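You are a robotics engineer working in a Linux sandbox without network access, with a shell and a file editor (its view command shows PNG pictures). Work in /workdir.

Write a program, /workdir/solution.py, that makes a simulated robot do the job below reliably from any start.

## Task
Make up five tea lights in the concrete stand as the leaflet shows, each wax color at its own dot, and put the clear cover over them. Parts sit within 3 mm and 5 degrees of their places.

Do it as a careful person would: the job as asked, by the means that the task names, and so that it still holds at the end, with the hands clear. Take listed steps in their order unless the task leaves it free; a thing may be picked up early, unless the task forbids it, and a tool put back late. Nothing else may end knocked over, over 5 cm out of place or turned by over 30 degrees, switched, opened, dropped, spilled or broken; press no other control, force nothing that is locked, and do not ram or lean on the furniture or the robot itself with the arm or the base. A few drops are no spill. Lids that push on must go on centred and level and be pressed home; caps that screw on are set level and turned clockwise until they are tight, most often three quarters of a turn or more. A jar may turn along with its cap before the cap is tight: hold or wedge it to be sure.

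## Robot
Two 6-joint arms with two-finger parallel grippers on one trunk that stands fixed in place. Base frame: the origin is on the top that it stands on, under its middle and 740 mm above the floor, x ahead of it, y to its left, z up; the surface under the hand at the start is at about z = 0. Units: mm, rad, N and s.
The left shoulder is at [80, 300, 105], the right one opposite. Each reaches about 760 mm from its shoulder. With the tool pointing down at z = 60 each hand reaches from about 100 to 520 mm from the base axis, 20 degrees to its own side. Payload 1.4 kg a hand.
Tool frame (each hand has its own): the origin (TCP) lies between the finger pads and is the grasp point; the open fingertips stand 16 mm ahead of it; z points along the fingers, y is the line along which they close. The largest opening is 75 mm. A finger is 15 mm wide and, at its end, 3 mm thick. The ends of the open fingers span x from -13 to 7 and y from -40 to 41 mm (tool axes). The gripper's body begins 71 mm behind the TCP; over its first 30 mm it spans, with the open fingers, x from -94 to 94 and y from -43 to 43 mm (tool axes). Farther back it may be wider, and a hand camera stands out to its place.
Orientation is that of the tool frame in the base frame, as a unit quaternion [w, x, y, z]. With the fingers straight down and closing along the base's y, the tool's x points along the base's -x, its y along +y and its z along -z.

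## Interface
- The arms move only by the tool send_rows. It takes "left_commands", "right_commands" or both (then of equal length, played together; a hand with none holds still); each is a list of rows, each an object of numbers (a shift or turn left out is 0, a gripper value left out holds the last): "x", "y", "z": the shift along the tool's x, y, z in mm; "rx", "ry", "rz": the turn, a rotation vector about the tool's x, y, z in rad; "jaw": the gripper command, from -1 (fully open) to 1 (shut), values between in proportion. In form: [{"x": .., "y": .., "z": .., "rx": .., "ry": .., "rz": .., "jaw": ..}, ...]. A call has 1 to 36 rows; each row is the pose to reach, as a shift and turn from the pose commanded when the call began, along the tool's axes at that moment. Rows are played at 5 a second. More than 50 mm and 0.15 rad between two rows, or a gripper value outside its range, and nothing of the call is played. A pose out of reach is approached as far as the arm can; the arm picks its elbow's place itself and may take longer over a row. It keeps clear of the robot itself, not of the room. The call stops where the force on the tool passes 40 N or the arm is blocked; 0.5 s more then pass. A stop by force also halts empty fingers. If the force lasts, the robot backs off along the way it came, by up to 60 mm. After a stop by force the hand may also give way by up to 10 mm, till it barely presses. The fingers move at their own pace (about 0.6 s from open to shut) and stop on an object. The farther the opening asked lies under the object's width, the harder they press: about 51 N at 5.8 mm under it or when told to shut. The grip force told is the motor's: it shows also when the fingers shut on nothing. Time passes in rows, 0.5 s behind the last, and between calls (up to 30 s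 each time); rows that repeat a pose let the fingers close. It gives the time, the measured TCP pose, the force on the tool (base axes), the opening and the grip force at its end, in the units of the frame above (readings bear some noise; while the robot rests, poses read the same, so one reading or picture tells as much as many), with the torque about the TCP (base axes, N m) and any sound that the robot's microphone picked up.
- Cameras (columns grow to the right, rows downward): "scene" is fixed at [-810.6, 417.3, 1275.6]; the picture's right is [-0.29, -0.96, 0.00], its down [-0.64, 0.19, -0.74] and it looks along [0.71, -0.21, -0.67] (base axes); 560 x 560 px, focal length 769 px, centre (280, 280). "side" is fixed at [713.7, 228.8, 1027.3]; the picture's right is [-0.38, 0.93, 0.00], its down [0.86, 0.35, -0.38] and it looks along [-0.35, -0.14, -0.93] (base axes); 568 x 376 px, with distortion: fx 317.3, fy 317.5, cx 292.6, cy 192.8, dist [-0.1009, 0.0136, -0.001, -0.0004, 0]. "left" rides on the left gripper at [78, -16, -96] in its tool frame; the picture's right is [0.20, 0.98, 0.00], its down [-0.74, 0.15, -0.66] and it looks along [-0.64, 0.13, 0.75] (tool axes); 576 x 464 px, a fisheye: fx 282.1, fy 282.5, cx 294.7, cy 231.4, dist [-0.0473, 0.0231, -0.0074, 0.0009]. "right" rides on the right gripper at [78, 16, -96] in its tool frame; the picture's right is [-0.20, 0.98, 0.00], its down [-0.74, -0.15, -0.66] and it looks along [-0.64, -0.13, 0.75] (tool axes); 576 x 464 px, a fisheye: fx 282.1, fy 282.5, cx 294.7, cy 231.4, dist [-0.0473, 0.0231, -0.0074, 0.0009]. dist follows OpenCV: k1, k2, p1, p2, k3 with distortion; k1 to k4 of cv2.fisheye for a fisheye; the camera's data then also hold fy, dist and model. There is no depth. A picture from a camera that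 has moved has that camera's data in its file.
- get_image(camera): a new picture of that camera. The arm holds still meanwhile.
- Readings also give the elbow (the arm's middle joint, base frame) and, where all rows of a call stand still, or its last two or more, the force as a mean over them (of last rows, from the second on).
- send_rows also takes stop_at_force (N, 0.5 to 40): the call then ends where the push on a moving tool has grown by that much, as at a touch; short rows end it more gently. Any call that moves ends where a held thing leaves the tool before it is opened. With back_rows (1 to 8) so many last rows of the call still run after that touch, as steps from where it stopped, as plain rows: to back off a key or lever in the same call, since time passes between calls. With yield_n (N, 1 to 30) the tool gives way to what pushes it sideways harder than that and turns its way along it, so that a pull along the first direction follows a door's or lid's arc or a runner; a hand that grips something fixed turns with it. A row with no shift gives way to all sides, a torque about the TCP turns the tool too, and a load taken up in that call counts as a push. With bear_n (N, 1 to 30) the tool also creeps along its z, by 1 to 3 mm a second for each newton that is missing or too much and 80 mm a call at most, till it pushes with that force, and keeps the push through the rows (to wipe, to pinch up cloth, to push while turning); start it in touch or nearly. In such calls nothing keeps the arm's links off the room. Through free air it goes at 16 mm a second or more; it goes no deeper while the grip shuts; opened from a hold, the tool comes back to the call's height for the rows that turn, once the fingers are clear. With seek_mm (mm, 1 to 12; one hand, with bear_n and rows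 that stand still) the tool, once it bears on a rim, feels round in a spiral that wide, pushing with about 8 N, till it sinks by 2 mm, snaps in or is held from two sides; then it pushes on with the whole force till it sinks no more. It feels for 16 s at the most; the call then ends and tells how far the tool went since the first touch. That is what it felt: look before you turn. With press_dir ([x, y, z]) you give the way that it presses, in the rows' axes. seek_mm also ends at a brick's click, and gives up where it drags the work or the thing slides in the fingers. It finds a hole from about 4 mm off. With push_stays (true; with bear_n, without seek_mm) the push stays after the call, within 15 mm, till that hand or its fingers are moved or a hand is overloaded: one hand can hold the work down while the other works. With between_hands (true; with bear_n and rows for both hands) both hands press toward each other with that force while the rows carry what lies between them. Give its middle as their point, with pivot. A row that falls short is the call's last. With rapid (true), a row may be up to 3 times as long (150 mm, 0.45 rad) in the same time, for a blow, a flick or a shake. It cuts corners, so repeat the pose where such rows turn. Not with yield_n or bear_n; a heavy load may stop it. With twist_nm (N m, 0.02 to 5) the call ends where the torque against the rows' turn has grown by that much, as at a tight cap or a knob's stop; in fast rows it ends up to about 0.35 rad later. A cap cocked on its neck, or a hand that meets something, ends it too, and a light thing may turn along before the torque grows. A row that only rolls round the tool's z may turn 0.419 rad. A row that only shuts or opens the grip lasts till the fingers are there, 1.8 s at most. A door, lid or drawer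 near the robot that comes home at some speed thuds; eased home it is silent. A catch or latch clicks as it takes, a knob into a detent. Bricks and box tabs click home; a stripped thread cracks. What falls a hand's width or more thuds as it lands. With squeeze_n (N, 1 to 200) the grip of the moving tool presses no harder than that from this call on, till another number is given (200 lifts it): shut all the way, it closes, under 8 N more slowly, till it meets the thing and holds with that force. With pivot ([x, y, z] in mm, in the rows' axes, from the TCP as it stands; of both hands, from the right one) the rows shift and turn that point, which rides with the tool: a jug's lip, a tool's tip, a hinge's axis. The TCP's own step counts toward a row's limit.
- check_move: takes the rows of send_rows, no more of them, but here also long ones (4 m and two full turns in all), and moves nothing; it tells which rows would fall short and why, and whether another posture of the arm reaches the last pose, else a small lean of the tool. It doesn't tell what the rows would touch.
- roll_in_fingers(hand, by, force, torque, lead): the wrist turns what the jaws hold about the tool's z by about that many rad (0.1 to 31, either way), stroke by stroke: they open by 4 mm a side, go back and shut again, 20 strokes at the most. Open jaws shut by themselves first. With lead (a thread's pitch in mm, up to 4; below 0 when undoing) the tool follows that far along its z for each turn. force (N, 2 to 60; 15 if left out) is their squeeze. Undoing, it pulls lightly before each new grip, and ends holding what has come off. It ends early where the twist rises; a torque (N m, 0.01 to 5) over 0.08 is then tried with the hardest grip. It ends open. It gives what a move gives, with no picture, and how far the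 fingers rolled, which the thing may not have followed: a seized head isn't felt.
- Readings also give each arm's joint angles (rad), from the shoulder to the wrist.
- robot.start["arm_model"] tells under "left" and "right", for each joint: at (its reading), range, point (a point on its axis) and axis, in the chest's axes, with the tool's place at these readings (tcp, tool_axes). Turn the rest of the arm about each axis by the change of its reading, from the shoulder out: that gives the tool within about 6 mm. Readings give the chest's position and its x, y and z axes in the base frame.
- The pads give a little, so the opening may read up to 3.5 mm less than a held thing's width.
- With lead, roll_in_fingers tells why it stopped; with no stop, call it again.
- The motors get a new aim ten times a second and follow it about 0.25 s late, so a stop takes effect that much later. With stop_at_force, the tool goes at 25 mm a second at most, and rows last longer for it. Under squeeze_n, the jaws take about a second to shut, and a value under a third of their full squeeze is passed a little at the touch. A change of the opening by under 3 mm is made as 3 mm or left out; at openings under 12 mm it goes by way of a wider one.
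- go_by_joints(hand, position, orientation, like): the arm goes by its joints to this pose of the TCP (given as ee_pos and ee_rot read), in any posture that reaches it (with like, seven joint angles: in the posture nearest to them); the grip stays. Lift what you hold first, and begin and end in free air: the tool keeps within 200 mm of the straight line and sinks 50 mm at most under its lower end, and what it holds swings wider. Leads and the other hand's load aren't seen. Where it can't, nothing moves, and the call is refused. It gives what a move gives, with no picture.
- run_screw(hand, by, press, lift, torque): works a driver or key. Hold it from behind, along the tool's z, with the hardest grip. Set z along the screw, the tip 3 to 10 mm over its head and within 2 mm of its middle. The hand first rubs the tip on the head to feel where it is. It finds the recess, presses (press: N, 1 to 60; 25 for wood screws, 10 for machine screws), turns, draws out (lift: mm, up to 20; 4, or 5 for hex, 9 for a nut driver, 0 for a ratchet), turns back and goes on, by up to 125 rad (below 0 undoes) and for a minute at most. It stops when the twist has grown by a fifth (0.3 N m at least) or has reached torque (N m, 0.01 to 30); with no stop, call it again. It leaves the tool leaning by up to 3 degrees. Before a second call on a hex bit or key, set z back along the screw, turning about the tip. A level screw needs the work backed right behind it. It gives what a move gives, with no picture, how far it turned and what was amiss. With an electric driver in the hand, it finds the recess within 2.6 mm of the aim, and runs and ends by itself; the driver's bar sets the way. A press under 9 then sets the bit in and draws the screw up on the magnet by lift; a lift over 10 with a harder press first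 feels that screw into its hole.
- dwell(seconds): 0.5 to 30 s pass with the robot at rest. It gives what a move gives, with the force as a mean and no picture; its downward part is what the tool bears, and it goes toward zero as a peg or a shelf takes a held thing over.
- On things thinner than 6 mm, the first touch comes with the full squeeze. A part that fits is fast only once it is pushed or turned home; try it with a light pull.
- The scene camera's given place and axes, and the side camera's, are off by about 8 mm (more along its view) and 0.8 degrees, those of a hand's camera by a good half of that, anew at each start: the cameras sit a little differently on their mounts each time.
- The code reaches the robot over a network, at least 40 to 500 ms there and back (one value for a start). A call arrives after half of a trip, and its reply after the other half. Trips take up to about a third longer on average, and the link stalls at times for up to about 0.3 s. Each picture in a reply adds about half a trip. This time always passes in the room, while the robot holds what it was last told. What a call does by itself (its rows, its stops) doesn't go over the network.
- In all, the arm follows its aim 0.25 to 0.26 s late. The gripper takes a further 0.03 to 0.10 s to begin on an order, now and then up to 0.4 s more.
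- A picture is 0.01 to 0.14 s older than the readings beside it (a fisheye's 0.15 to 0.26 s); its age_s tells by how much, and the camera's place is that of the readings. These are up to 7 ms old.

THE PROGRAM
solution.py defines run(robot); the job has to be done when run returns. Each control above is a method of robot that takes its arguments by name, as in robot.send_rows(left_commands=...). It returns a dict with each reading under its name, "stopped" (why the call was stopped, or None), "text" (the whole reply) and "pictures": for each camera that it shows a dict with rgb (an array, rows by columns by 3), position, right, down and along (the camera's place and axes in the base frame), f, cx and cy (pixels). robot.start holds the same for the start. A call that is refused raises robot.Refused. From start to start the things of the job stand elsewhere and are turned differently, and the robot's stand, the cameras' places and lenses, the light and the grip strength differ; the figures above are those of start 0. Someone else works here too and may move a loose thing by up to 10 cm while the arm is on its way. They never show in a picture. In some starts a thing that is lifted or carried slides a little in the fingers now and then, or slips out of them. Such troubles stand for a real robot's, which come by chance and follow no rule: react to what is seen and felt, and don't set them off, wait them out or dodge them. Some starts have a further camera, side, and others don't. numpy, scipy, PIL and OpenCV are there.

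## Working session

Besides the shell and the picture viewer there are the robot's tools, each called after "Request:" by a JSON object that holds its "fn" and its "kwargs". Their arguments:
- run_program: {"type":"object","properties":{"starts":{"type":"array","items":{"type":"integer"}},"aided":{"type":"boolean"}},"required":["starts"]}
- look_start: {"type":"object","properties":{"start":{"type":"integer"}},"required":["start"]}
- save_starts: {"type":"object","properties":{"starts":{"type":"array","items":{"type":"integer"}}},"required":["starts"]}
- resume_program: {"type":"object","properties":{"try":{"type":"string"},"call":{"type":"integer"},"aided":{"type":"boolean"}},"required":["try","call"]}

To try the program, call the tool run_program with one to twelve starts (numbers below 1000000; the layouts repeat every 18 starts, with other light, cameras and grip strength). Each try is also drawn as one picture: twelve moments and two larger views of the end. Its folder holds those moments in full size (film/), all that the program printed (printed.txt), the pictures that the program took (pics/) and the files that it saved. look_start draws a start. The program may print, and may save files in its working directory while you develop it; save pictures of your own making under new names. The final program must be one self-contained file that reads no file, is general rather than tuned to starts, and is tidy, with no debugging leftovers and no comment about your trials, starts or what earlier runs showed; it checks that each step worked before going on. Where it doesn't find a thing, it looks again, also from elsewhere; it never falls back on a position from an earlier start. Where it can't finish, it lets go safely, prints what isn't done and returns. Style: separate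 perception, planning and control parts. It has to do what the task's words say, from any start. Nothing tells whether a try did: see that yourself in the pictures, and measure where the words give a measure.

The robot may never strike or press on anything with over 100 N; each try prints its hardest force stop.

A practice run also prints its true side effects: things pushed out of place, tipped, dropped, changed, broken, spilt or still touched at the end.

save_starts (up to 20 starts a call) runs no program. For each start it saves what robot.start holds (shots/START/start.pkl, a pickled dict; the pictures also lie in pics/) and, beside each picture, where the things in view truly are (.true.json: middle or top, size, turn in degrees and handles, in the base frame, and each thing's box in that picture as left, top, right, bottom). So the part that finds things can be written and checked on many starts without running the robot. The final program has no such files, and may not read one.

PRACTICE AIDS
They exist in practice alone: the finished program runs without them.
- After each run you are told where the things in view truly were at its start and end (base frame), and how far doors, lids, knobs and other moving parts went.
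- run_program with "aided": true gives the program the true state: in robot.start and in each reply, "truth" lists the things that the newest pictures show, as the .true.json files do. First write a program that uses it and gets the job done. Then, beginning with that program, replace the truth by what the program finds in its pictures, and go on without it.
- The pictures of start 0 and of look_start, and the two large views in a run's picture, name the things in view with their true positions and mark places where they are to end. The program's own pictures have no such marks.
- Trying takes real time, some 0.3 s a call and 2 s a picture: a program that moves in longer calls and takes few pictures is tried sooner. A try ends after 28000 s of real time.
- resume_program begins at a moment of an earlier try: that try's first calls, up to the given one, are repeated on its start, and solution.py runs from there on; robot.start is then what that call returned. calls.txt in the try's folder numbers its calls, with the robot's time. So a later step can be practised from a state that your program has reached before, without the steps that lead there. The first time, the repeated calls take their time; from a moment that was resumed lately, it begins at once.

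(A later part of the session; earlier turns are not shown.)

```bash
cd /workdir && cat src/s1_geometry.py src/s2_pictures.py src/s3_edges.py
```

```text
"""Make up five tea lights in the concrete stand and put the clear cover over them.

The parts go in as the leaflet shows: cups, wicks, wax blanks, cover. The file has five parts:
geometry, perception, planning, control and the job. Units are mm, rad, N and s. Places are in
the base frame, with the table top at z = 0.
"""
import itertools
from collections import Counter
from dataclasses import dataclass, field
from functools import cache, cached_property

import cv2
import numpy as np
from scipy.ndimage import gaussian_filter1d
from scipy.optimize import linear_sum_assignment
from scipy.spatial.transform import Rotation

# ======================================================================================
# Geometry: sizes, frames, arm kinematics and cameras
# ======================================================================================

HANDS = ("left", "right")
UP = np.array([0.0, 0.0, 1.0])

RADIUS = {"cup": 20.0, "wick": 7.0, "wax": 17.5}
HEIGHT = {"cup": 22.0, "wick": 31.0, "wax": 20.0, "stand": 18.0, "cover": 42.0}
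OUTLINE = np.array([126.0, 29.0])  # half length and width of the stand's foot and of the cover
BLOCK = np.array([123.3, 26.4])  # the same of the raised block that the cover goes over
LEDGE = 10.0  # height of the pockets' floors and of the ledge that the cover rests on
SEAT_HEIGHT = {"cup": LEDGE, "wick": 12.0, "wax": 13.0, "cover": LEDGE}  # where each part's foot comes to rest
POCKETS = 48.0 * np.arange(-2, 3)
POCKET_RADIUS = 20.8
DOT_RADIUS = 10.5
LEAFLET_WIDTH = 420.0
LEAFLET = np.array([[0.0, -96.5, 0.0], [0.0, 55.0, 265.0], [0.0, 96.5, 0.0]])  # side view: foot, top, rear
POLE = np.array([[0.0, 0.0, 60.0], [-150.0, 0.0, 520.0], [-110.0, 0.0, 640.0]])  # the mast between the arms
HUES = {"pink": 346.0, "yellow": 46.0, "green": 108.0, "blue": 211.0, "purple": 271.0}

ARM_BASE = {"left": np.array([60.0, 300.0, 0.0]), "right": np.array([60.0, -300.0, 0.0])}
UPPER_ARM = 264.0
FOREARM = np.array([-60.0, 0.0, 245.0])
WRIST = 74.0
WRIST_TO_TCP = np.array([44.0, 0.0, 166.3])
JOINT_RANGE = np.array([[-2.3, 2.3], [-1.45, 2.0], [0.27, 2.95], [-1.5, 1.5], [-1.4, 1.4], [-2.0, 2.0]])
FULL_OPENING = 75.0
FINGERTIP = 16.0
# A finger's outline in the tool frame, y counted outward from its pad: back edge, tip, front edge.
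FINGER = np.array([[-71.8, 3.5, -56.8], [-7.5, -0.2, 14.7], [3.4, 0.3, 16.2], [4.9, 2.6, 16.7],
                   [5.0, 7.5, -11.2], [4.5, 23.9, -49.2], [0.6, 27.4, -57.7]])


def turn(axis, angle):
    """Rotation about coordinate axis 0, 1 or 2; the angle may be an array."""
    angle = np.asarray(angle, float)
    rot = np.zeros(angle.shape + (3, 3))
    i, j = (axis + 1) % 3, (axis + 2) % 3
    rot[..., axis, axis] = 1.0
    rot[..., i, i] = rot[..., j, j] = np.cos(angle)
    rot[..., j, i] = np.sin(angle)
    rot[..., i, j] = -rot[..., j, i]
    return rot


def from_rotvec(vector):
    return cv2.Rodrigues(np.asarray(vector, float))[0]


def to_rotvec(rot):
    return Rotation.from_matrix(rot).as_rotvec()


def norm(vectors):
    return np.linalg.norm(vectors, axis=-1)


def unit(vectors):
    return vectors / (norm(vectors)[..., None] + 1e-12)


def wrap(angle, period=2 * np.pi):
    return (angle + period / 2) % period - period / 2


def heading(angle):
    return np.stack([np.cos(angle), np.sin(angle), np.zeros(np.shape(angle))], -1)


def at_height(point, z):
    return np.array([point[0], point[1], z], float)


def bearing(hand, point):
    """Direction and distance of a point from an arm's base."""
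    x, y = np.asarray(point)[:2] - ARM_BASE[hand][:2]
    return np.arctan2(y, x), np.hypot(x, y)


class Pose:
    """A frame: origin p and axes R. `a @ b` chains frames, `a(points)` maps points out of one."""

    def __init__(self, p=(0.0, 0.0, 0.0), R=None):
        self.p = np.array(p, float)
        self.R = np.eye(3) if R is None else R

    def __call__(self, points):
        return np.asarray(points, float) @ self.R.T + self.p

    def __matmul__(self, other):
        return Pose(self(other.p), self.R @ other.R)

    def local(self, points):
        return (np.asarray(points, float) - self.p) @ self.R

    def inverse(self):
        return Pose(-self.p @ self.R, self.R.T)

    def shifted(self, shift):
        return Pose(self.p + shift, self.R)

    def nudged(self, step):
        """Shifted by step[:3] and turned about its origin by step[3:]."""
        return Pose(self.p + step[:3], from_rotvec(step[3:]) @ self.R)

    def __getitem__(self, index):
        return Pose(self.p[index], self.R[index])

    def step_to(self, other):
        return np.r_[other.p - self.p, to_rotvec(other.R @ self.R.T)]

    @property
    def yaw(self):
        return np.arctan2(self.R[1, 0], self.R[0, 0])


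def batch(poses):
    return Pose([pose.p for pose in poses], np.array([pose.R for pose in poses]))


def on_table(x, y, yaw=0.0):
    return Pose((x, y, 0.0), turn(2, yaw))


def tool_axes(yaw, pitch=0.0):
    """Fingers down, closing level and across `yaw`, their tips leaning by `pitch` toward `yaw`."""
    return turn(2, yaw) @ turn(1, np.pi - pitch)


def facing(tool):
    """The `yaw` of tool_axes that a tool pose has."""
    return np.arctan2(-tool.R[0, 1], tool.R[1, 1])


def link_frames(hand, q):
    """Origins and axes at shoulder, elbow, wrist pitch joint, wrist centre and TCP.

    The joints are base, shoulder, elbow, wrist pitch, wrist yaw and roll; q may be a batch.
    """
    q = np.asarray(q, float)
    column = turn(2, q[..., 0])
    upper = column @ turn(1, q[..., 1])
    fore = upper @ turn(1, q[..., 2])
    wrist = fore @ turn(1, q[..., 3])
    tool = wrist @ turn(0, q[..., 4]) @ turn(2, q[..., 5])
    shoulder = ARM_BASE[hand] + column @ [20.0, 0.0, 105.0]
    elbow = shoulder + UPPER_ARM * upper[..., 2]
    pitch_joint = elbow + fore @ FOREARM
    centre = pitch_joint + WRIST * wrist[..., 2]
    tcp = centre + tool @ WRIST_TO_TCP
    return (shoulder, elbow, pitch_joint, centre, tcp), (upper, fore, wrist, wrist, tool)


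def forward(hand, q):
    origins, axes = link_frames(hand, q)
    return Pose(origins[-1], axes[-1])


def inverse(hand, pose):
    """Joint angles for a TCP pose or a batch of them, elbow up. Out of reach, the elbow comes out straight."""
    x, y, z = np.moveaxis(pose.p - pose.R @ WRIST_TO_TCP - ARM_BASE[hand], -1, 0)
    base = np.arctan2(y, x)
    axes = turn(2, -base) @ pose.R
    side = -np.arcsin(np.clip(axes[..., 1, 2], -1.0, 1.0))
    slope = np.arctan2(axes[..., 0, 2], axes[..., 2, 2]) % (2 * np.pi)
    rest = turn(0, -side) @ turn(1, -slope) @ axes
    out = np.hypot(x, y) - 20.0 - WRIST * np.sin(slope)
    rise = z - 105.0 - WRIST * np.cos(slope)
    fore = norm(FOREARM)
    bend = np.arccos(np.clip((out**2 + rise**2 - UPPER_ARM**2 - fore**2) / (2 * UPPER_ARM * fore), -1.0, 1.0))
    shoulder = np.arctan2(out, rise) - np.arctan2(fore * np.sin(bend), UPPER_ARM + fore * np.cos(bend))
    elbow = bend + np.arctan2(-FOREARM[0], FOREARM[2])
    roll = np.arctan2(rest[..., 1, 0], rest[..., 0, 0])
    return np.stack([base, shoulder, elbow, slope - shoulder - elbow, side, roll], -1)


def joint_margin(q):
    return np.minimum(q - JOINT_RANGE[:, 0], JOINT_RANGE[:, 1] - q).min(-1)


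def gravity_torques(hand, q):
    """Rough weight torques (N m) on shoulder, elbow, wrist pitch and wrist yaw."""
    (shoulder, elbow, pitch_joint, centre, _), (upper, _, wrist, _, tool) = link_frames(hand, q)
    masses = [(1.5, (shoulder + elbow) / 2), (1.0, (elbow + pitch_joint) / 2), (0.9, centre),
              (0.6, centre + 70.0 * tool[..., 2])]
    joints = [(shoulder, upper[..., 1]), (elbow, upper[..., 1]), (pitch_joint, upper[..., 1]), (centre, wrist[..., 0])]
    torques = []
    for first, (origin, axis) in enumerate(joints):
        lever = sum(mass * (place - origin) for mass, place in masses[first:])
        torques.append(9.81e-3 * (lever[..., 0] * axis[..., 1] - lever[..., 1] * axis[..., 0]))
    return np.stack(torques, -1)


def arm_spheres(hand, q):
    """Centres and radii of spheres that cover the arm from the shoulder to the gripper's neck."""
    (shoulder, elbow, pitch_joint, centre, _), (_, fore, wrist, _, tool) = link_frames(hand, q)
    knuckle = elbow + FOREARM[0] * fore[..., 0]
    spheres = [(shoulder + t * (elbow - shoulder), 42.0) for t in np.linspace(0.2, 1.0, 5)]
    spheres += [(knuckle + t * (pitch_joint - knuckle), 42.0) for t in np.linspace(0.0, 1.0, 6)]
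    spheres += [(centre - 58.0 * wrist[..., 0], 42.0), (centre, 40.0), (centre + 45.0 * tool[..., 2], 38.0)]
    return np.stack([place for place, _ in spheres], -2), np.array([radius for _, radius in spheres])


def gripper_spheres(hand, opening):
    """Centres (tool frame) and radii of spheres that cover fingers, gripper body and camera."""
    finger = [(3, 1.5, 14, 2), (-6, 1.5, 14, 2), (2, 2.5, 6, 3), (-12, 2.5, 6, 3), (1, 4, -4, 4), (-10, 4, -4, 4),
              (-20, 4, -4, 4), (-2, 7, -17, 7), (-15, 7, -17, 7), (-29, 7, -17, 7), (-6, 11, -35, 11),
              (-25, 10, -36, 10), (-46, 9, -36, 9), (-8, 15, -56, 15), (-35, 14, -56, 14), (-62, 14, -57, 13),
              (-82, 14, -58, 13)]
    spheres = [(x, sign * (y + opening / 2), z, r) for sign in (-1, 1) for x, y, z, r in finger]
    spheres += [(x, y, -78, 22) for x in (-76, -44, -12) for y in (-26, 26)] + [(-82, 0, -98, 22)]
    side = -16.0 if hand == "left" else 16.0
    spheres += [(84, side, -103, 19), (55, 0.8 * side, -110, 10), (25, 0.6 * side, -116, 10)]
    spheres = np.array(spheres, float)
    return spheres[:, :3], spheres[:, 3]


def column_spheres(hand):
    return ARM_BASE[hand] + np.outer([30.0, 70.0, 105.0], UP), np.array([40.0, 40.0, 48.0])


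def robot_spheres(hand, q, column=True):
    """Centres and radii of spheres that cover a whole arm with its open hand, and its column."""
    centres, radii = gripper_spheres(hand, FULL_OPENING)
    parts = [arm_spheres(hand, q), (forward(hand, q)(centres), radii)] + [column_spheres(hand)] * column
    return tuple(np.concatenate(some) for some in zip(*parts))


def mast_spheres():
    centres = np.vstack([np.linspace(POLE[0], POLE[1], 16), np.linspace(POLE[1], POLE[2], 5), 20.0 * UP])
    return centres, np.r_[np.full(len(centres) - 1, 40.0), 56.0]


def leaflet_distance(local):
    """Distance of points, given in the leaflet's frame, from the wedge that it fills."""
    foot, top, rear = LEAFLET
    front, back = (unit(np.cross([1.0, 0.0, 0.0], b - a)) for a, b in ((foot, top), (top, rear)))
    section = np.max([(local - foot) @ front, (local - rear) @ back, local[..., 2] - top[2], foot[1] - local[..., 1]], 0)
    return box_distance(np.stack([np.abs(local[..., 0]) - LEAFLET_WIDTH / 2, section], -1))


def box_distance(excess):
    """Signed distance from a box, given by how far a point lies beyond each pair of its faces."""
    return norm(np.maximum(excess, 0.0)) + np.minimum(excess.max(-1), 0.0)


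class Camera:
    """A pinhole, radially distorted or fisheye camera at a pose."""

    def __init__(self, picture, pose=None):
        if pose is None:
            left, _, right = np.linalg.svd(np.array([picture["right"], picture["down"], picture["along"]], float).T)
            pose = Pose(picture["position"], left @ right)
        self.pose = pose
        self.focal = np.array([picture["f"], picture.get("fy", picture["f"])], float)
        self.centre = np.array([picture["cx"], picture["cy"]], float)
        self.fisheye = picture.get("model") == "fisheye"
        self.dist = np.array(picture.get("dist", np.zeros(5)), float)
        if self.fisheye:
            self.focal, self.centre = self.focal + 0.45, self.centre + [0.85, 0.55]  # for where edges show in pixels

    def at(self, pose):
        moved = object.__new__(Camera)
        moved.__dict__.update(self.__dict__, pose=pose)
        return moved

    def _stretch(self, square):
        k = self.dist
        return 1 + square * (k[0] + square * (k[1] + square * (k[2] + square * k[3])))

    def pixels(self, local):
        """Pixels of points given in the camera's own frame."""
        x, y, z = local[..., 0], local[..., 1], local[..., 2]
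        if self.fisheye:
            off = np.hypot(x, y) + 1e-9
            angle = np.minimum(np.arctan2(off, z), 1.8)
            scale = angle * self._stretch(angle**2) / off
            return np.stack([x * scale, y * scale], -1) * self.focal + self.centre
        z = np.maximum(z, 1e-3)
        x, y, k = x / z, y / z, self.dist
        square = np.minimum(x * x + y * y, 2.0)
        scale = 1 + square * (k[0] + square * (k[1] + square * k[4]))
        return np.stack([x * scale + 2 * k[2] * x * y + k[3] * (square + 2 * x * x),
                         y * scale + 2 * k[3] * x * y + k[2] * (square + 2 * y * y)], -1) * self.focal + self.centre

    def project(self, points):
        return self.pixels(self.pose.local(points))

    def rays(self, pixels):
        """Unit directions of the fisheye camera's pixels."""
        flat = (np.asarray(pixels, float) - self.centre) / self.focal
        bent = norm(flat) + 1e-9
        angle = bent
        for _ in range(6):
            angle = bent / self._stretch(angle**2)
        return np.concatenate([flat * (np.sin(angle) / bent)[..., None], np.cos(angle)[..., None]], -1) @ self.pose.R.T

    def on_plane(self, pixels, z):
        rays = self.rays(pixels)
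        return self.pose.p + rays * ((z - self.pose.p[2]) / np.minimum(rays[..., 2], -1e-3))[..., None]
from s1_geometry import *  # dev
# ======================================================================================
# Perception, part 1: pictures
# ======================================================================================

FISHEYE_RADIUS = 301.0


def polyline(corners, step, closed=False):
    """Points about `step` apart along a line through the corners."""
    corners = np.asarray(corners, float)
    ends = np.roll(corners, -1, 0) if closed else corners[1:]
    return np.vstack([np.linspace(a, b, int(norm(b - a) / step) + 2)[:-1] for a, b in zip(corners, ends)])


def grid(*axes):
    return np.stack(np.meshgrid(*axes, indexing="ij"), -1)


class View:
    """A picture, its camera and a mask of the pixels that aren't known to be hidden."""

    def __init__(self, picture, camera):
        self.raw = picture["rgb"]
        self.camera = camera
        self.clear = np.zeros(self.raw.shape[:2], np.uint8)
        self.clear[2:-2, 2:-2] = 1
        if camera.fisheye:
            rows, columns = np.indices(self.clear.shape)
            self.clear[np.hypot(columns - camera.centre[0], rows - camera.centre[1]) > FISHEYE_RADIUS] = 0

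    def hide_polygon(self, points, margin):
        corners = np.clip(self.camera.project(points), -3000, 3000).round().astype(np.int32)
        cv2.fillPoly(self.clear, [corners], 0)
        cv2.polylines(self.clear, [corners], True, 0, 2 * margin)

    def hide_hull(self, points, margin):
        self.hide_polygon(points[cv2.convexHull(self.camera.project(points).astype(np.float32), returnPoints=False).ravel()], margin)
< truncated lines 357-379 >
... -90, -110], [8, -70, -58]]
        self.hide_polygon(tool(polyline(body, 15.0, True)), margin)

    def colours(self, pixels, image=None):
        pixels = np.asarray(pixels, np.float32)
        image = self.rgb if image is None else image
        flat = pixels.reshape(-1, 2)
        width = 1024
        padded = np.zeros(((len(flat) // width + 1) * width, 2), np.float32)
        padded[:len(flat)] = flat
        padded = padded.reshape(-1, width, 2)
        found = cv2.remap(image, padded, None, cv2.INTER_LINEAR).reshape((-1,) + image.shape[2:])
        return found[:len(flat)].reshape(pixels.shape[:-1] + image.shape[2:])

    def shows(self, points):
        """Which points lie ahead of the camera and in clear parts of the picture."""
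        local = self.camera.pose.local(points)
        return (self.colours(self.camera.pixels(local), self.clear) > 0) & (local[..., 2] > 1.0)

    def shed(self):
        """Frees the memory of the derived images."""
        for name in ("rgb", "balanced", "layers", "slopes"):
            self.__dict__.pop(name, None)

    @cached_property
    def rgb(self):
        return self.raw.astype(np.float32)

    @cached_property
    def well_clear(self):
        return cv2.erode(self.clear, np.ones((35, 35), np.uint8))

    @cached_property
    def table_colour(self):
        points = grid(np.arange(0.0, 750.0, 12.0), np.arange(-350.0, 560.0, 12.0), [0.0]).reshape(-1, 3)
        colours = self.colours(self.camera.project(points[self.shows(points)]))
        grey = colours[(np.ptp(colours, axis=1) < 0.25 * colours.max(1)) & (colours.min(1) > 25.0)]
        return np.median(grey, 0) if len(grey) > 20 else np.full(3, 70.0)

    @cached_property
    def balanced(self):
        """The picture with the grey table made neutral."""
        return self.rgb * (self.table_colour.mean() / self.table_colour).astype(np.float32)

    @cached_property
    def layers(self):
        """Brightness and colourfulness."""
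        return np.dstack([self.balanced.mean(2), np.ptp(self.balanced, axis=2)])

    @cached_property
    def slopes(self):
        """Gradients of the layers, flattened so that faint edges count nearly like strong ones."""
        rows, columns = np.gradient(cv2.GaussianBlur(self.layers, (0, 0), 1.1), axis=(0, 1))
        faint = 0.4 + 0.015 * cv2.GaussianBlur(self.layers[..., 0], (0, 0), 3.0)[..., None]
        size = (np.hypot(rows, columns) + faint) / np.maximum(self.clear[..., None], 1e-6)
        return np.dstack([columns / size, rows / size])[..., [0, 2, 1, 3]].astype(np.float32)


def find_leaflet(views, robot_points, guess=None):
    """Pose of the leaning leaflet, an obstacle: where its face best covers the paper in the views."""
    foot, top, _ = LEAFLET
    across, up = grid(np.linspace(-0.6, 0.6, 24), np.linspace(-0.13, 1.13, 19)).reshape(-1, 2).T
    sheet = foot + up[:, None] * (top - foot) + across[:, None] * [LEAFLET_WIDTH, 0.0, 0.0]
    weights = np.where((np.abs(across) < 0.5) & (np.abs(up - 0.5) < 0.5), 1.0, -0.5)
    facing = unit(np.cross([1.0, 0.0, 0.0], top - foot))
    papers = []
    for view in views:
        relative = view.rgb / view.table_colour
        paper = (relative.min(2) > 1.45) & (np.ptp(relative, axis=2) < 0.3 * relative.max(2))
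        paper = cv2.morphologyEx(paper.astype(np.uint8), cv2.MORPH_CLOSE, np.ones((7, 7), np.uint8))
        papers.append(cv2.GaussianBlur((paper - 0.55).astype(np.float32) * view.clear, (0, 0), 2.0))

    def scores(places, every=1):
        axes, origins = turn(2, places[:, 2]), places[:, None] * [1, 1, 0]
        points = sheet[::every] @ axes.transpose(0, 2, 1) + origins
        total = -50.0 * (leaflet_distance((robot_points - origins) @ axes).min(1) < 0.0)
        for view, paper in zip(views, papers):
            local = view.camera.pose.local(points)
            slant = (unit(view.camera.pose.p - points) * (axes @ facing)[:, None]).sum(-1)
            seen = view.colours(view.camera.pixels(local), paper) * (local[..., 2] > 1.0)
            total += (seen * np.sqrt(np.clip(slant, 0.0, 1.0))) @ weights[::every] * every
        return total

    if guess is None:
        places = grid(np.arange(150.0, 900.0, 30.0), np.arange(-690.0, 700.0, 30.0), np.arange(0.0, 6.2, 0.2)).reshape(-1, 3)
        faces_work = (heading(places[:, 2] - np.pi / 2)[:, :2] * unit([300.0, 100.0] - places[:, :2])).sum(1) > 0.4
        places = places[faces_work]
        best = places[np.argsort(np.concatenate([scores(some, 5) for some in np.array_split(places, 20)]))[-12:]]
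    else:
        best = np.array([[guess.p[0], guess.p[1], guess.yaw]])
    for step in (16.0, 16.0, 8.0, 8.0, 4.0, 4.0, 2.0):
        nearby = best[:, None] + grid(*[[-1, 0, 1]] * 3).reshape(-1, 3) * [step, step, step / 200.0]
        found = scores(nearby.reshape(-1, 3)).reshape(len(best), -1)
        best = nearby[np.arange(len(best)), found.argmax(1)]
    return on_table(*best[found.max(1).argmax()])
from s2_pictures import *  # dev
# ======================================================================================
# Perception, part 2: outlines of the parts, and their fit to the edges in a picture
# ======================================================================================

BRIGHT, DARK, COLOURED, SHINY = range(4)  # how the inner side of an edge differs from the outer; shiny: in any way


@dataclass
class Outline:
    """Points on edges, in a thing's own frame. Seen from the camera, the inner side is on their left."""
    points: np.ndarray
    tangents: np.ndarray
    look: np.ndarray
    group: np.ndarray

    def __add__(self, other):
        return Outline(np.vstack([self.points, other.points]), np.vstack([self.tangents, other.tangents]),
                       np.r_[self.look, other.look], np.r_[self.group, other.group + self.group.max(initial=0) + 1])

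    def __getitem__(self, chosen):
        return Outline(self.points[chosen], self.tangents[chosen], self.look[chosen], self.group[chosen])

    def __len__(self):
        return len(self.points)


def circle(centre, radius, look, count=40):
    angles = np.arange(count) * 2 * np.pi / count
    return Outline(centre + radius * heading(angles), heading(angles + np.pi / 2), np.full(count, look), np.zeros(count, int))


def lines(starts, ends, look, step, inset=2.0):
    """Straight edges, each a group of its own, leaving out `inset` at their ends."""
    outline = circle(UP, 0.0, look, 0)
    for start, end in zip(np.asarray(starts, float), np.asarray(ends, float)):
        length = norm(end - start)
        if length > 2 * inset:
            count = int((length - 2 * inset) / step) + 1
            points = start + np.outer(inset + (np.arange(count) + 0.5) * (length - 2 * inset) / count, unit(end - start))
            outline += Outline(points, np.tile(unit(end - start), (count, 1)), np.full(count, look), np.zeros(count, int))
    return outline


def rectangle(half, z):
    return np.c_[np.array([[1, 1], [-1, 1], [-1, -1], [1, -1]]) * half, np.full(4, z)]


def unhidden(outline, eye, cylinders):
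    """The part of an outline that no upright cylinder (x, y, top, radius) hides."""
    seen = np.ones(len(outline), bool)
    start = outline.points
    for *centre, top, radius in cylinders:
        way = ((eye - start) * (top - start[:, 2:]) / (eye[2] - start[:, 2:]))[:, :2]
        share = np.clip(((centre - start[:, :2]) * way).sum(1) / ((way**2).sum(1) + 1e-9), 0.0, 1.0)
        seen &= (start[:, 2] >= top) | (norm(start[:, :2] + share[:, None] * way - centre) > radius)
    return outline[seen]


def part_outline(kind, eye):
    """The telling edges of a loose cup, wick or wax blank, where their rounded rims show them."""
    if kind == "cup":
        return circle(21.5 * UP, 20.5, SHINY)
    if kind == "wick":
        return unhidden(circle(0.6 * UP, 7.1, BRIGHT, 24), eye, [(0.0, 0.0, HEIGHT[kind], 2.0)])
    upper, lower = circle(18.8 * UP, 17.95, COLOURED), circle(UP, 17.7, COLOURED)
    facing = unit(lower.points[:, :2]) @ eye[:2] - RADIUS[kind]
    return upper[facing < 0.0] + lower[facing > 0.0] + circle(19.35 * UP, 2.0, DARK, 12)


def stand_outline(eye, filled):
    """The stand's rim and pockets; `filled` gives the height of what is in each pocket, or zero."""
    block, ledge = rectangle(BLOCK, HEIGHT["stand"]), rectangle(OUTLINE - 0.3, LEDGE - 0.3)
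    outline = circle(UP, 0.0, BRIGHT, 0)
    for k in range(4):
        outward = unit(np.cross(block[k] - block[k - 1], UP))
        lean = (eye - block[k]) @ outward / (eye[2] - block[k, 2])
        rim = ledge if -0.3 < lean < 0.05 else block
        if not 0.05 < lean < 0.2:
            outline += lines([rim[k - 1]], [rim[k]], BRIGHT, 3.0 if k % 2 == 0 else 4.5)
    for along, height in zip(POCKETS, filled):
        outline += circle([along, 0.0, HEIGHT["stand"] - 1.0], POCKET_RADIUS, DARK, 24)
        if not height:
            dot = circle([along, 0.0, LEDGE], DOT_RADIUS, COLOURED, 20)
            at_rim = dot.points + (eye - dot.points) * (HEIGHT["stand"] - LEDGE) / (eye[2] - LEDGE)
            outline += dot[norm(at_rim[:, :2] - [along, 0.0]) < POCKET_RADIUS - 2.5]
    hiding = [(along, 0.0, height, RADIUS["cup"] + 0.7) for along, height in zip(POCKETS, filled) if height]
    return unhidden(outline, eye, hiding)


def cover_outline(eye):
    """The clear cover shows sharp edges only where a wall faces the camera."""
    top = rectangle(OUTLINE - 0.3, HEIGHT["cover"])
    near = [k for k in range(4) if (eye - top[k]) @ unit(np.cross(top[k] - top[k - 1], UP)) > 0.12 * (eye[2] - top[k, 2])]
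    return lines(np.roll(top, 1, 0)[near], top[near], BRIGHT, 3.0, 4.0)


def finger_outline(opening):
    one, other = ((FINGER + [0.0, opening / 2, 0.0]) * [1, side, 1] for side in (-1, 1))
    one[0], other[0] = (0.7 * finger[0] + 0.3 * finger[1] for finger in (one, other))
    return lines(one[:-1], one[1:], DARK, 3.5, 0.9) + lines(other[1:], other[:-1], DARK, 3.5, 0.9)


@dataclass
class Fit:
    """A fitted pose, the edges that bear it out, and the shares of the outline seen and borne out."""
    pose: Pose
    outline: Outline
    pixels: np.ndarray
    normals: np.ndarray
    seen: float
    support: float


def projected(view, outline, pose):
    """An outline's pixels, its outward normals there and how the pixels move as the pose is nudged."""
    points = pose(outline.points)
    pixels = view.camera.project(points)
    shifts = np.stack([view.camera.project(points + 0.01 * axis) - pixels for axis in np.eye(3)], -1) / 0.01
    along = (shifts @ (outline.tangents @ pose.R.T)[..., None])[..., 0]
    turns = np.cross((points - pose.p)[:, None], shifts)
    return pixels, unit(along[:, ::-1] * [-1.0, 1.0]), np.concatenate([shifts, turns], -1)


def edge_strength(look, brightening, colouring):
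    """How well the rise of brightness and of colourfulness, outward across an edge, suits its look."""
    shiny = np.maximum(np.maximum(-brightening, 0.7 * brightening), -colouring)
    return np.select([look == BRIGHT, look == DARK, look == COLOURED], [-brightening, brightening, -colouring], shiny)


def search(view, outline, pose, reach, swing=0.0):
    """The pose, shifted level by up to `reach` and turned by up to `swing`, that suits the edges best."""
    outline = outline[::len(outline) // 160 + 1]
    pixels, normals, moves = projected(view, outline, pose)
    steps = [np.linspace(-limit, limit, 2 * min(int(limit * np.median(norm(moves[..., k])) / 1.6 + 0.9), most) + 1)
             for k, limit, most in ((0, reach, 25), (1, reach, 25), (5, swing, 8))]
    steps = grid(*steps).reshape(-1, 3)
    shifted = pixels + np.einsum("npk,sk->snp", moves[..., [0, 1, 5]], steps)

    def strengths(outward):
        slopes = view.colours(shifted + outward * normals, view.slopes)
        return edge_strength(outline.look, (slopes[..., :2] * normals).sum(-1), (slopes[..., 2:] * normals).sum(-1))

    scores = strengths(0.0).mean(1)
    if (outline.look == SHINY).all():
        scores -= 0.7 * strengths(4.0).mean(1)
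    x, y, yaw = steps[scores.argmax()]
    return pose.nudged(np.array([x, y, 0.0, 0.0, 0.0, yaw]))


def edge_offsets(view, outline, pixels, normals, reach):
    """How far along each normal the strongest fitting edge (of shiny things, the outermost) lies, and which are distinct."""
    offsets = np.arange(-reach - 2.0, reach + 2.01, 0.5)
    along = np.linspace(-0.8, 0.8, 3)[:, None, None, None] * normals[:, None, ::-1] * [-1.0, 1.0]
    layers = view.colours(pixels[:, None] + offsets[:, None] * normals[:, None] + along, view.layers).mean(0)
    rise = gaussian_filter1d(layers, 1.5, axis=1, order=1)[:, 3:-3] * 2.0
    strength = edge_strength(outline.look[:, None], rise[..., 0], rise[..., 1])
    least = 0.8 + 0.02 * layers[..., 0].mean(1)
    inner = strength[:, 1:-1]
    crests = (inner >= np.maximum(strength[:, :-2], strength[:, 2:])) & (inner > np.maximum(least, 0.3 * inner.max(1))[:, None])
    outermost = (crests * np.arange(inner.shape[1])).argmax(1)
    rows, peak = np.arange(len(pixels)), np.where(outline.look == SHINY, outermost, inner.argmax(1)) + 1
    before, at, after = (strength[rows, peak + k] for k in (-1, 0, 1))
    distinct = (at >= np.maximum(before, after)) & (at > least)
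    between = np.clip(0.25 * (before - after) / (before - 2 * at + after - 1e-6), -0.5, 0.5)
    return offsets[peak + 3] + between, distinct


def fit(view, outline, pose, spread, reaches=(3.0, 2.0, 1.5)):
    """Fits a pose that is near already; `spread` tells how free its three shifts and three turns are."""
    whole = max(len(outline), 1)
    outline = outline[view.shows(pose(outline.points))]
    if len(outline) < 6:
        return Fit(pose, outline[:0], np.zeros((0, 2)), np.zeros((0, 2)), 0.0, 0.0)
    step = np.zeros(6)
    for reach in reaches:
        pixels, normals, moves = projected(view, outline, pose.nudged(step))
        offsets, distinct = edge_offsets(view, outline, pixels, normals, reach)
        slopes = np.einsum("np,npk->nk", normals, moves)
        change = np.zeros(6)
        for scale in (reach / 2, reach / 3, 0.5):
            weights = distinct / (1 + ((offsets - slopes @ change) / scale) ** 2) / 0.7**2
            change = np.linalg.solve(slopes.T @ (slopes * weights[:, None]) + np.diag(1 / np.square(spread)),
                                     slopes.T @ (weights * offsets) - step / np.square(spread))
        step = step + change
    good = distinct & (np.abs(offsets - slopes @ change) < 1.0)
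    return Fit(pose.nudged(step), outline[good], (pixels + offsets[:, None] * normals)[good], normals[good],
               len(outline) / whole, good.mean())


def fit_fingers(view, tool, opening):
    """Fits the hand's own fingers, which show how its camera sits on it."""
    outline = finger_outline(opening)
    fits = [fit(view, outline, search(view, outline, tool.shifted(rise * UP), 14.0), [5.0] * 3 + [0.007] * 3)
            for rise in np.arange(-16.0, 16.1, 2.0)]
    return max(fits, key=lambda found: found.support)
```

```bash
cd /workdir && sed -n 36,62p src/s2_pictures.py; cat src/s3_find.py src/s4_estimate.py
```

```text
    def hide_hull(self, points, margin):
        self.hide_polygon(points[cv2.convexHull(self.camera.project(points).astype(np.float32), returnPoints=False).ravel()], margin)

    def hide_spheres(self, centres, radii):
        local = self.camera.pose.local(centres)
        for place, pixel, radius in zip(local, self.camera.pixels(local), radii):
            if place[2] > 20.0 and norm(place) > 1.5 * radius:
                size = 1.1 * self.camera.focal[0] * radius / (norm(place) if self.camera.fisheye else place[2])
                cv2.circle(self.clear, (int(pixel[0]), int(pixel[1])), int(size), 0, -1)

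    def hide_leaflet(self, pose, margin):
        foot, top, _ = LEAFLET + [0.0, -margin, 0.0]
        side = np.array([LEAFLET_WIDTH / 2 + margin, 0.0, 0.0])
        points = pose(polyline([foot - side, foot + side, top + side, top - side], 15.0, True))
        local = self.camera.pose.local(points)
        if (local[:, 2] > -0.2 * norm(local)).sum() > 2:
            self.hide_polygon(points[local[:, 2] > -0.2 * norm(local)], 2)

    def hide_gripper(self, tool, opening, margin=3):
        """Masks the fingers and body of the hand that carries the camera."""
        for side in (-1, 1):
            finger = (FINGER + [0.0, opening / 2, 0.0]) * [1, side, 1]
            foot = [[0.0, side * (opening / 2 + 27.0), -75.0], [0.0, side * (opening / 2 - 2.0), -75.0]]
            self.hide_polygon(tool(polyline(np.vstack([finger, foot]), 15.0, True)), margin)
        body = [[-90, -52, -54], [-90, 52, -54], [8, 70, -58], [20, 90, -110], [30, 0, -190], [20, -90, -110], [8, -70, -58]]
        self.hide_polygon(tool(polyline(body, 15.0, True)), margin)
from s3_edges import *  # dev
# ======================================================================================
# Perception, part 3: where in a picture there may be parts
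# ======================================================================================


def hue_of(colours):
    """Hue in degrees and saturation."""
    hsv = cv2.cvtColor(np.asarray(colours, np.float32).reshape(-1, 1, 3), cv2.COLOR_RGB2HSV).reshape(np.shape(colours))
    return hsv[..., 0], hsv[..., 1]


def colour_name(view, points):
    """Which of the wax colours most of the points show, or None."""
    points = points[view.shows(points)]
    if len(points) < 4:
        return None
    hue, saturation = hue_of(view.colours(view.camera.project(points), view.balanced))
    shares = {name: ((np.abs(wrap(hue - value, 360.0)) < 22.0) & (saturation > 0.17)).mean() for name, value in HUES.items()}
    name = max(shares, key=shares.get)
    return name if shares[name] > 0.7 else None


def is_grey(view, points, darkest):
    """Which points look like the table."""
    colours = view.colours(view.camera.project(points), view.balanced) / view.table_colour.mean()
    return (np.ptp(colours, axis=-1) < 0.25 * colours.max(-1)) & (colours.min(-1) > darkest) & (colours.max(-1) < 1.7)


def shows_well(view, camera, points):
    """Where small things would be found, by a camera that has the view's clear parts."""
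    local = camera.pose.local(points)
    near = (norm(local) < 370.0) & (camera.pose.p[2] > 0.48 * norm(local)) & (local[..., 2] > 0.0)
    return near & (view.colours(camera.pixels(local), view.well_clear) > 0)


def overhead(view, height, step, centre=None, half=330.0):
    """A level grid of points, their pixels, and which of them the view shows from well above."""
    eye = view.camera.pose.p
    centre = eye if centre is None else centre
    points = grid(*(np.arange(-half, half, step, dtype=np.float32) + np.float32(middle) for middle in centre[:2]), [height])[:, :, 0]
    local = view.camera.pose.local(points)
    pixels = view.camera.pixels(local)
    steep = eye[2] - height > 0.36 * norm(local)
    return points, pixels, steep & (local[..., 2] > 1.0) & (view.colours(pixels, view.clear) > 0)


def peaks(scores, least, apart):
    return (scores > least) & (scores >= cv2.dilate(scores, np.ones((apart, apart), np.uint8)))


def ring_places(view, kind):
    """Places where a bright circle of a cup's rim or a wick's disc may be."""
    step, height = (1.6, HEIGHT["cup"]) if kind == "cup" else (1.1, 0.6)
    points, pixels, shown = overhead(view, height, step, half=260 * step)
    brightness = cv2.GaussianBlur(view.colours(pixels, view.layers)[..., 0], (0, 0), 0.8)
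    slopes = np.dstack(np.gradient(brightness))
    slopes *= (shown / (norm(slopes) + 0.4 + 0.02 * brightness))[..., None]
    offsets = grid(*[np.arange(-16, 17) * step] * 2)
    ring = np.exp(-((norm(offsets) - RADIUS[kind] - 0.5) / step) ** 2)
    scores = -sum(cv2.filter2D(slopes[..., k], -1, ring * unit(offsets)[..., k] / ring.sum()) for k in range(2))
    return points[peaks(scores, 0.3, 11)] * [1, 1, 0]


def wax_places(view):
    """Places of coloured patches that are about as large as a wax blank."""
    hue, saturation = hue_of(cv2.GaussianBlur(view.balanced, (0, 0), 1.0))
    places = []
    for value in HUES.values():
        mask = (np.abs(wrap(hue - value, 360.0)) < 18.0) & (saturation > 0.2) & (view.layers[..., 1] > 14.0) & (view.clear > 0)
        _, _, stats, centres = cv2.connectedComponentsWithStats(mask.astype(np.uint8))
        for area, centre in zip(stats[1:, cv2.CC_STAT_AREA], centres[1:]):
            place = view.camera.on_plane(centre, HEIGHT["wax"] / 2)
            distance = norm(place - view.camera.pose.p)
            if distance < 480.0 and 14.0 < np.sqrt(area / np.pi) * distance / view.camera.focal[0] < 26.0:
                places.append(at_height(place, 0.0))
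    return places


def stem_contrast(view, pose):
    """How much a wick's stem stands out from what is beside it, or None where the view can't tell."""
    stem = pose(np.outer(np.arange(6.0, 29.0, 1.5), UP))
    pixels = view.camera.project(stem)
    off_disc = norm(view.camera.on_plane(pixels, pose.p[2]) - pose.p) > RADIUS["wick"] + 2.0
    chosen = off_disc & view.shows(stem)
    if chosen.sum() < 4:
        return None
    across = unit(pixels[-1] - pixels[0])[::-1] * [-1.0, 1.0]
    width = 1.5 + 2.0 * view.camera.focal[0] / norm(pose.p - view.camera.pose.p)
    offsets = np.arange(-2.0, 2.1, 0.5)[:, None] + [-width, 0.0, width]
    light = view.colours(pixels[chosen] + offsets[..., None, None] * across, view.layers)[..., 0]
    return np.median(light[:, 1] / np.maximum(light[:, 0], light[:, 2]), 1).max() - 1.0


def best_slab(points, evidence, step):
    """Pose and score of the stand-sized rectangle that best stands out in a map of evidence."""
    size = evidence.shape[0]
    inner, outer = (tuple(int(2 * (half + rim) / step) // 2 * 2 + 1 for half in OUTLINE[::-1]) for rim in (-2.0, 14.0))
    best = (-np.inf, None)
    for yaw in np.arange(0.0, 180.0, 3.0):
        turned = cv2.getRotationMatrix2D((size / 2, size / 2), -yaw, 1.0)
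        image = cv2.warpAffine(evidence.astype(np.float32), turned, (size, size))
        within, around = (cv2.boxFilter(image, -1, box, normalize=False, borderType=cv2.BORDER_CONSTANT) for box in (inner, outer))
        scores = within / np.prod(inner) - (around - within) / (np.prod(outer) - np.prod(inner))
        _, score, _, cell = cv2.minMaxLoc(scores)
        if score > best[0]:
            column, row = cv2.invertAffineTransform(turned) @ [*cell, 1.0]
            best = (score, on_table(*(points[0, 0, :2] + step * np.array([row, column])), np.radians(yaw)))
    return best[::-1]


def stand_place(view):
    """The likeliest pose of the pale stand in a view."""
    points, pixels, shown = overhead(view, HEIGHT["stand"] - 2.0, 3.0, half=420.0)
    pale = view.colours(pixels, view.balanced).max(-1) / view.table_colour.mean()
    return best_slab(points, shown * np.clip((pale - 1.45) * 3.0, -1.0, 1.0), 3.0)


def cover_place(views, centre, half):
    """The likeliest pose of the cover, by the blue-green tint that it gives the table in several views."""
    total = weight = 0.0
    for view in views:
        points, pixels, shown = overhead(view, HEIGHT["cover"] / 2, 3.0, centre, half)
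        colours = view.colours(pixels, cv2.GaussianBlur(view.raw.astype(np.float32), (0, 0), 1.5)) + 4.0
        tint = np.log(colours[..., 1:].mean(-1) / colours[..., 0])
        light = colours.mean(-1) / view.table_colour.mean()
        shown &= (light > 0.5) & (light < 1.8) & (np.ptp(colours, axis=-1) < 0.25 * colours.max(-1))
        if shown.sum() > 500:
            nearness = shown * (200.0 / norm(points - view.camera.pose.p)) ** 2
            total = total + nearness * np.clip((tint - np.median(tint[shown])) / 0.04, -0.5, 1.0)
            weight = weight + nearness
    if np.isscalar(total):
        return None, 0.0
    return best_slab(points, total / (weight + 0.1), 3.0)
from s3_find import *  # dev
# ======================================================================================
# Perception, part 4: where the hands and the things truly are
# ======================================================================================

# An arm's errors, in this order: joint offsets, sag per N m of weight, play of the base joint, shift and
# tilt of the arm's footing, the camera's seat on the gripper, and joint errors that pass as the arm moves on.
OFFSET, SAG, PLAY, FOOTING, SEAT, PASSING = (slice(*ends) for ends in itertools.pairwise((0, 6, 10, 11, 16, 22, 28)))
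DEGREE = np.pi / 180
USUAL_ERRORS = DEGREE * np.r_[0.0, 0.35, -0.55, 0.0, 0.0, 0.0, 0.04, 0.15, 0.63, 0.7, 0.12, 0.0, 0.0, 0.0, 0.0, -1.0, [0.0] * 12]
ERROR_SPREAD = np.r_[DEGREE * np.r_[0.6, 0.5, 0.6, 2.0, 2.0, 2.6, 0.05, 0.08, 0.16, 0.4, 0.04],
                     7.5, 3.5, 3.0, [0.25 * DEGREE] * 2, [4.5] * 3, [0.35 * DEGREE] * 3,
                     DEGREE * np.r_[0.08, 0.03, 0.03, 0.11, 0.07, 0.06]]


@dataclass(eq=False)
class Thing:
    """A part of the job. Its place is kept by the estimate; `misses` counts the latest looks that lacked it."""
    kind: str
    state: np.ndarray
    estimate: object = field(repr=False)
    colour: str = None
    hits: int = 0
    misses: int = 0

    @property
    def pose(self):
        return on_table(*self.estimate.mean[self.state])

    @property
    def place(self):
        return self.pose.p


class Estimate:
    """Extended Kalman filter over both arms' errors and the places of things, fed by hand cameras."""

    def __init__(self, readings, cameras):
        self.mean = np.tile(USUAL_ERRORS, 2)
        self.covariance = np.diag(np.tile(ERROR_SPREAD, 2) ** 2)
        self.errors = {hand: np.arange(len(USUAL_ERRORS)) + k * len(USUAL_ERRORS) for k, hand in enumerate(HANDS)}
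        self.lenses = cameras
        self.mounts = {hand: readings[hand].inverse() @ cameras[hand].pose for hand in HANDS}
        self.q = {hand: inverse(hand, readings[hand]) for hand in HANDS}
        self.slack = dict.fromkeys(HANDS, 0.0)

    def follow(self, hand, reading):
        """Takes a new reading of the TCP."""
        q = inverse(hand, reading)
        self.recall(hand, q, np.clip(self.slack[hand] + (q[0] - self.q[hand][0]) / USUAL_ERRORS[PLAY][0], -1.0, 1.0))

    def recall(self, hand, q, slack):
        """Puts the arm in a posture; what was known of the passing errors fades with the change."""
        change = q - self.q[hand]
        self.q[hand], self.slack[hand] = q, slack
        self._fade(hand, np.exp(-np.abs(change) / 0.05 - norm(change) / 0.5))

    def shake(self, hand, sideways):
        """Allows for the joints having been shaken, which leaves the base joint in the middle of its play."""
        self.slack[hand] *= not sideways
        self._fade(hand, np.array([0.85, 0.85, 0.85, 0.85, 0.85, 0.85]) if sideways else np.array([0.99, 0.85, 0.85, 0.85, 0.99, 0.99]))

    def _fade(self, hand, kept):
        passing = self.errors[hand][PASSING]
        self.mean[passing] *= kept
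        self.covariance[passing] *= kept[:, None]
        self.covariance[:, passing] *= kept
        self.covariance[passing, passing] += (1 - kept**2) * ERROR_SPREAD[PASSING] ** 2

    def _joint_errors(self, hand, q, slack, errors):
        total = errors[..., OFFSET] + errors[..., PASSING] + np.zeros_like(q)
        total[..., 1:5] += errors[..., SAG] * gravity_torques(hand, q)
        total[..., :1] -= errors[..., PLAY] * slack
        return total

    @staticmethod
    def _footing(hand, errors):
        """The pose that takes the arm from where it is said to stand to where it does."""
        shift, tilt = errors[..., FOOTING][..., :3], errors[..., FOOTING][..., 3:]
        axes = turn(0, tilt[..., 0]) @ turn(1, tilt[..., 1])
        return Pose(shift + ARM_BASE[hand] - axes @ ARM_BASE[hand], axes)

    def joints(self, hand):
        q = self.q[hand]
        return q + self._joint_errors(hand, q, self.slack[hand], self.mean[self.errors[hand]])

    def tool(self, hand):
        return self._footing(hand, self.mean[self.errors[hand]]) @ forward(hand, self.joints(hand))

    def seat(self, hand):
        """The camera's pose in the tool frame."""
        return self.mounts[hand].nudged(self.mean[self.errors[hand][SEAT]])

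    def camera(self, hand):
        return self.lenses[hand].at(self.tool(hand) @ self.seat(hand))

    def angles_for(self, hand, pose):
        """What the joints will read when the TCP is truly at the pose, or at each of a batch of poses."""
        errors = self.mean[self.errors[hand]]
        footing = self._footing(hand, errors)
        q = wanted = inverse(hand, Pose(footing.local(pose.p), footing.R.T @ pose.R))
        for _ in range(2):
            q = wanted - self._joint_errors(hand, q, 0.0, errors)
        return q

    def reading_for(self, hand, pose):
        return forward(hand, self.angles_for(hand, pose))

    def add(self, kind, pose, spread=40.0):
        size = len(self.mean)
        self.mean = np.r_[self.mean, pose.p[:2], pose.yaw]
        self.covariance = np.pad(self.covariance, (0, 3))
        thing = Thing(kind, np.arange(size, size + 3), self)
        self.loosen(thing, spread)
        return thing

    def loosen(self, thing, spread, pose=None):
        """Allows for a thing having moved, to about `pose` if that is given."""
        if pose is not None:
            self.mean[thing.state] = *pose.p[:2], pose.yaw
        self.covariance[thing.state, thing.state] += np.array([spread, spread, spread / 150.0]) ** 2

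    def _pixels(self, hand, points, states):
        """Pixels of points for a batch of states: arm errors, then a thing's x, y and yaw if they are its points."""
        errors, places = states[:, :len(USUAL_ERRORS)], states[:, len(USUAL_ERRORS):]
        if places.size:
            q = self.q[hand]
            origins, axes = link_frames(hand, q + self._joint_errors(hand, q, self.slack[hand], errors))
            world = points @ turn(2, places[:, 2]).transpose(0, 2, 1) + places[:, None] * [1, 1, 0]
            footing = self._footing(hand, errors)
            points = ((world - footing.p[:, None]) @ footing.R - origins[-1][:, None]) @ axes[-1]
        mount, seats = self.mounts[hand], errors[:, SEAT]
        local = (points - mount.p - seats[:, None, :3]) @ (Rotation.from_rotvec(seats[:, 3:]).as_matrix() @ mount.R)
        return self.lenses[hand].pixels(local)

    def doubt(self, hand, thing):
        """By how many pixels a thing may be off the place where the camera expects it (one deviation)."""
        used = np.r_[self.errors[hand], thing.state]
        pixels = self._pixels(hand, np.zeros((1, 3)), self.mean[used] + 1e-5 * np.eye(len(used) + 1, len(used), -1))
        slopes = (pixels[1:, 0] - pixels[0, 0]) / 1e-5
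        return np.sqrt(np.linalg.eigvalsh(slopes.T @ self.covariance[np.ix_(used, used)] @ slopes)[-1])

    def sight(self, hand, thing, found, blur=0.3, gate=4.5):
        """Takes in the edges of a thing (None: the hand's own fingers) unless they are over `gate` deviations off.

        Each group of edges may be off as a whole by `blur` pixels. Returns whether they were taken in.
        """
        used, points = self.errors[hand], found.outline.points
        if thing is not None:
            used = np.r_[used, thing.state]
        together = found.outline.group[:, None] == found.outline.group
        noise = 0.4**2 * np.eye(len(points)) + blur**2 * together * (1.0 + found.normals @ found.normals.T)
        state = prior = self.mean[used]
        for _ in range(3):
            pixels = self._pixels(hand, points, state + 1e-5 * np.eye(len(used) + 1, len(used), -1))
            misses = ((found.pixels - pixels) * found.normals).sum(-1)
            slopes = (misses[0] - misses[1:]).T / 1e-5
            surprise = misses[0] - slopes @ (prior - state)
            shared = self.covariance[:, used] @ slopes.T
            gain = np.linalg.solve(slopes @ shared[used] + noise, np.c_[shared.T, surprise]).T
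            gain, pull = gain[:-1], gain[-1]
            state = prior + gain[used] @ surprise
        if pull @ slopes @ shared[used] @ pull > gate**2:
            return False
        self.mean += gain @ surprise
        self.covariance -= gain @ shared.T
        self.covariance = (self.covariance + self.covariance.T) / 2
        return True
```

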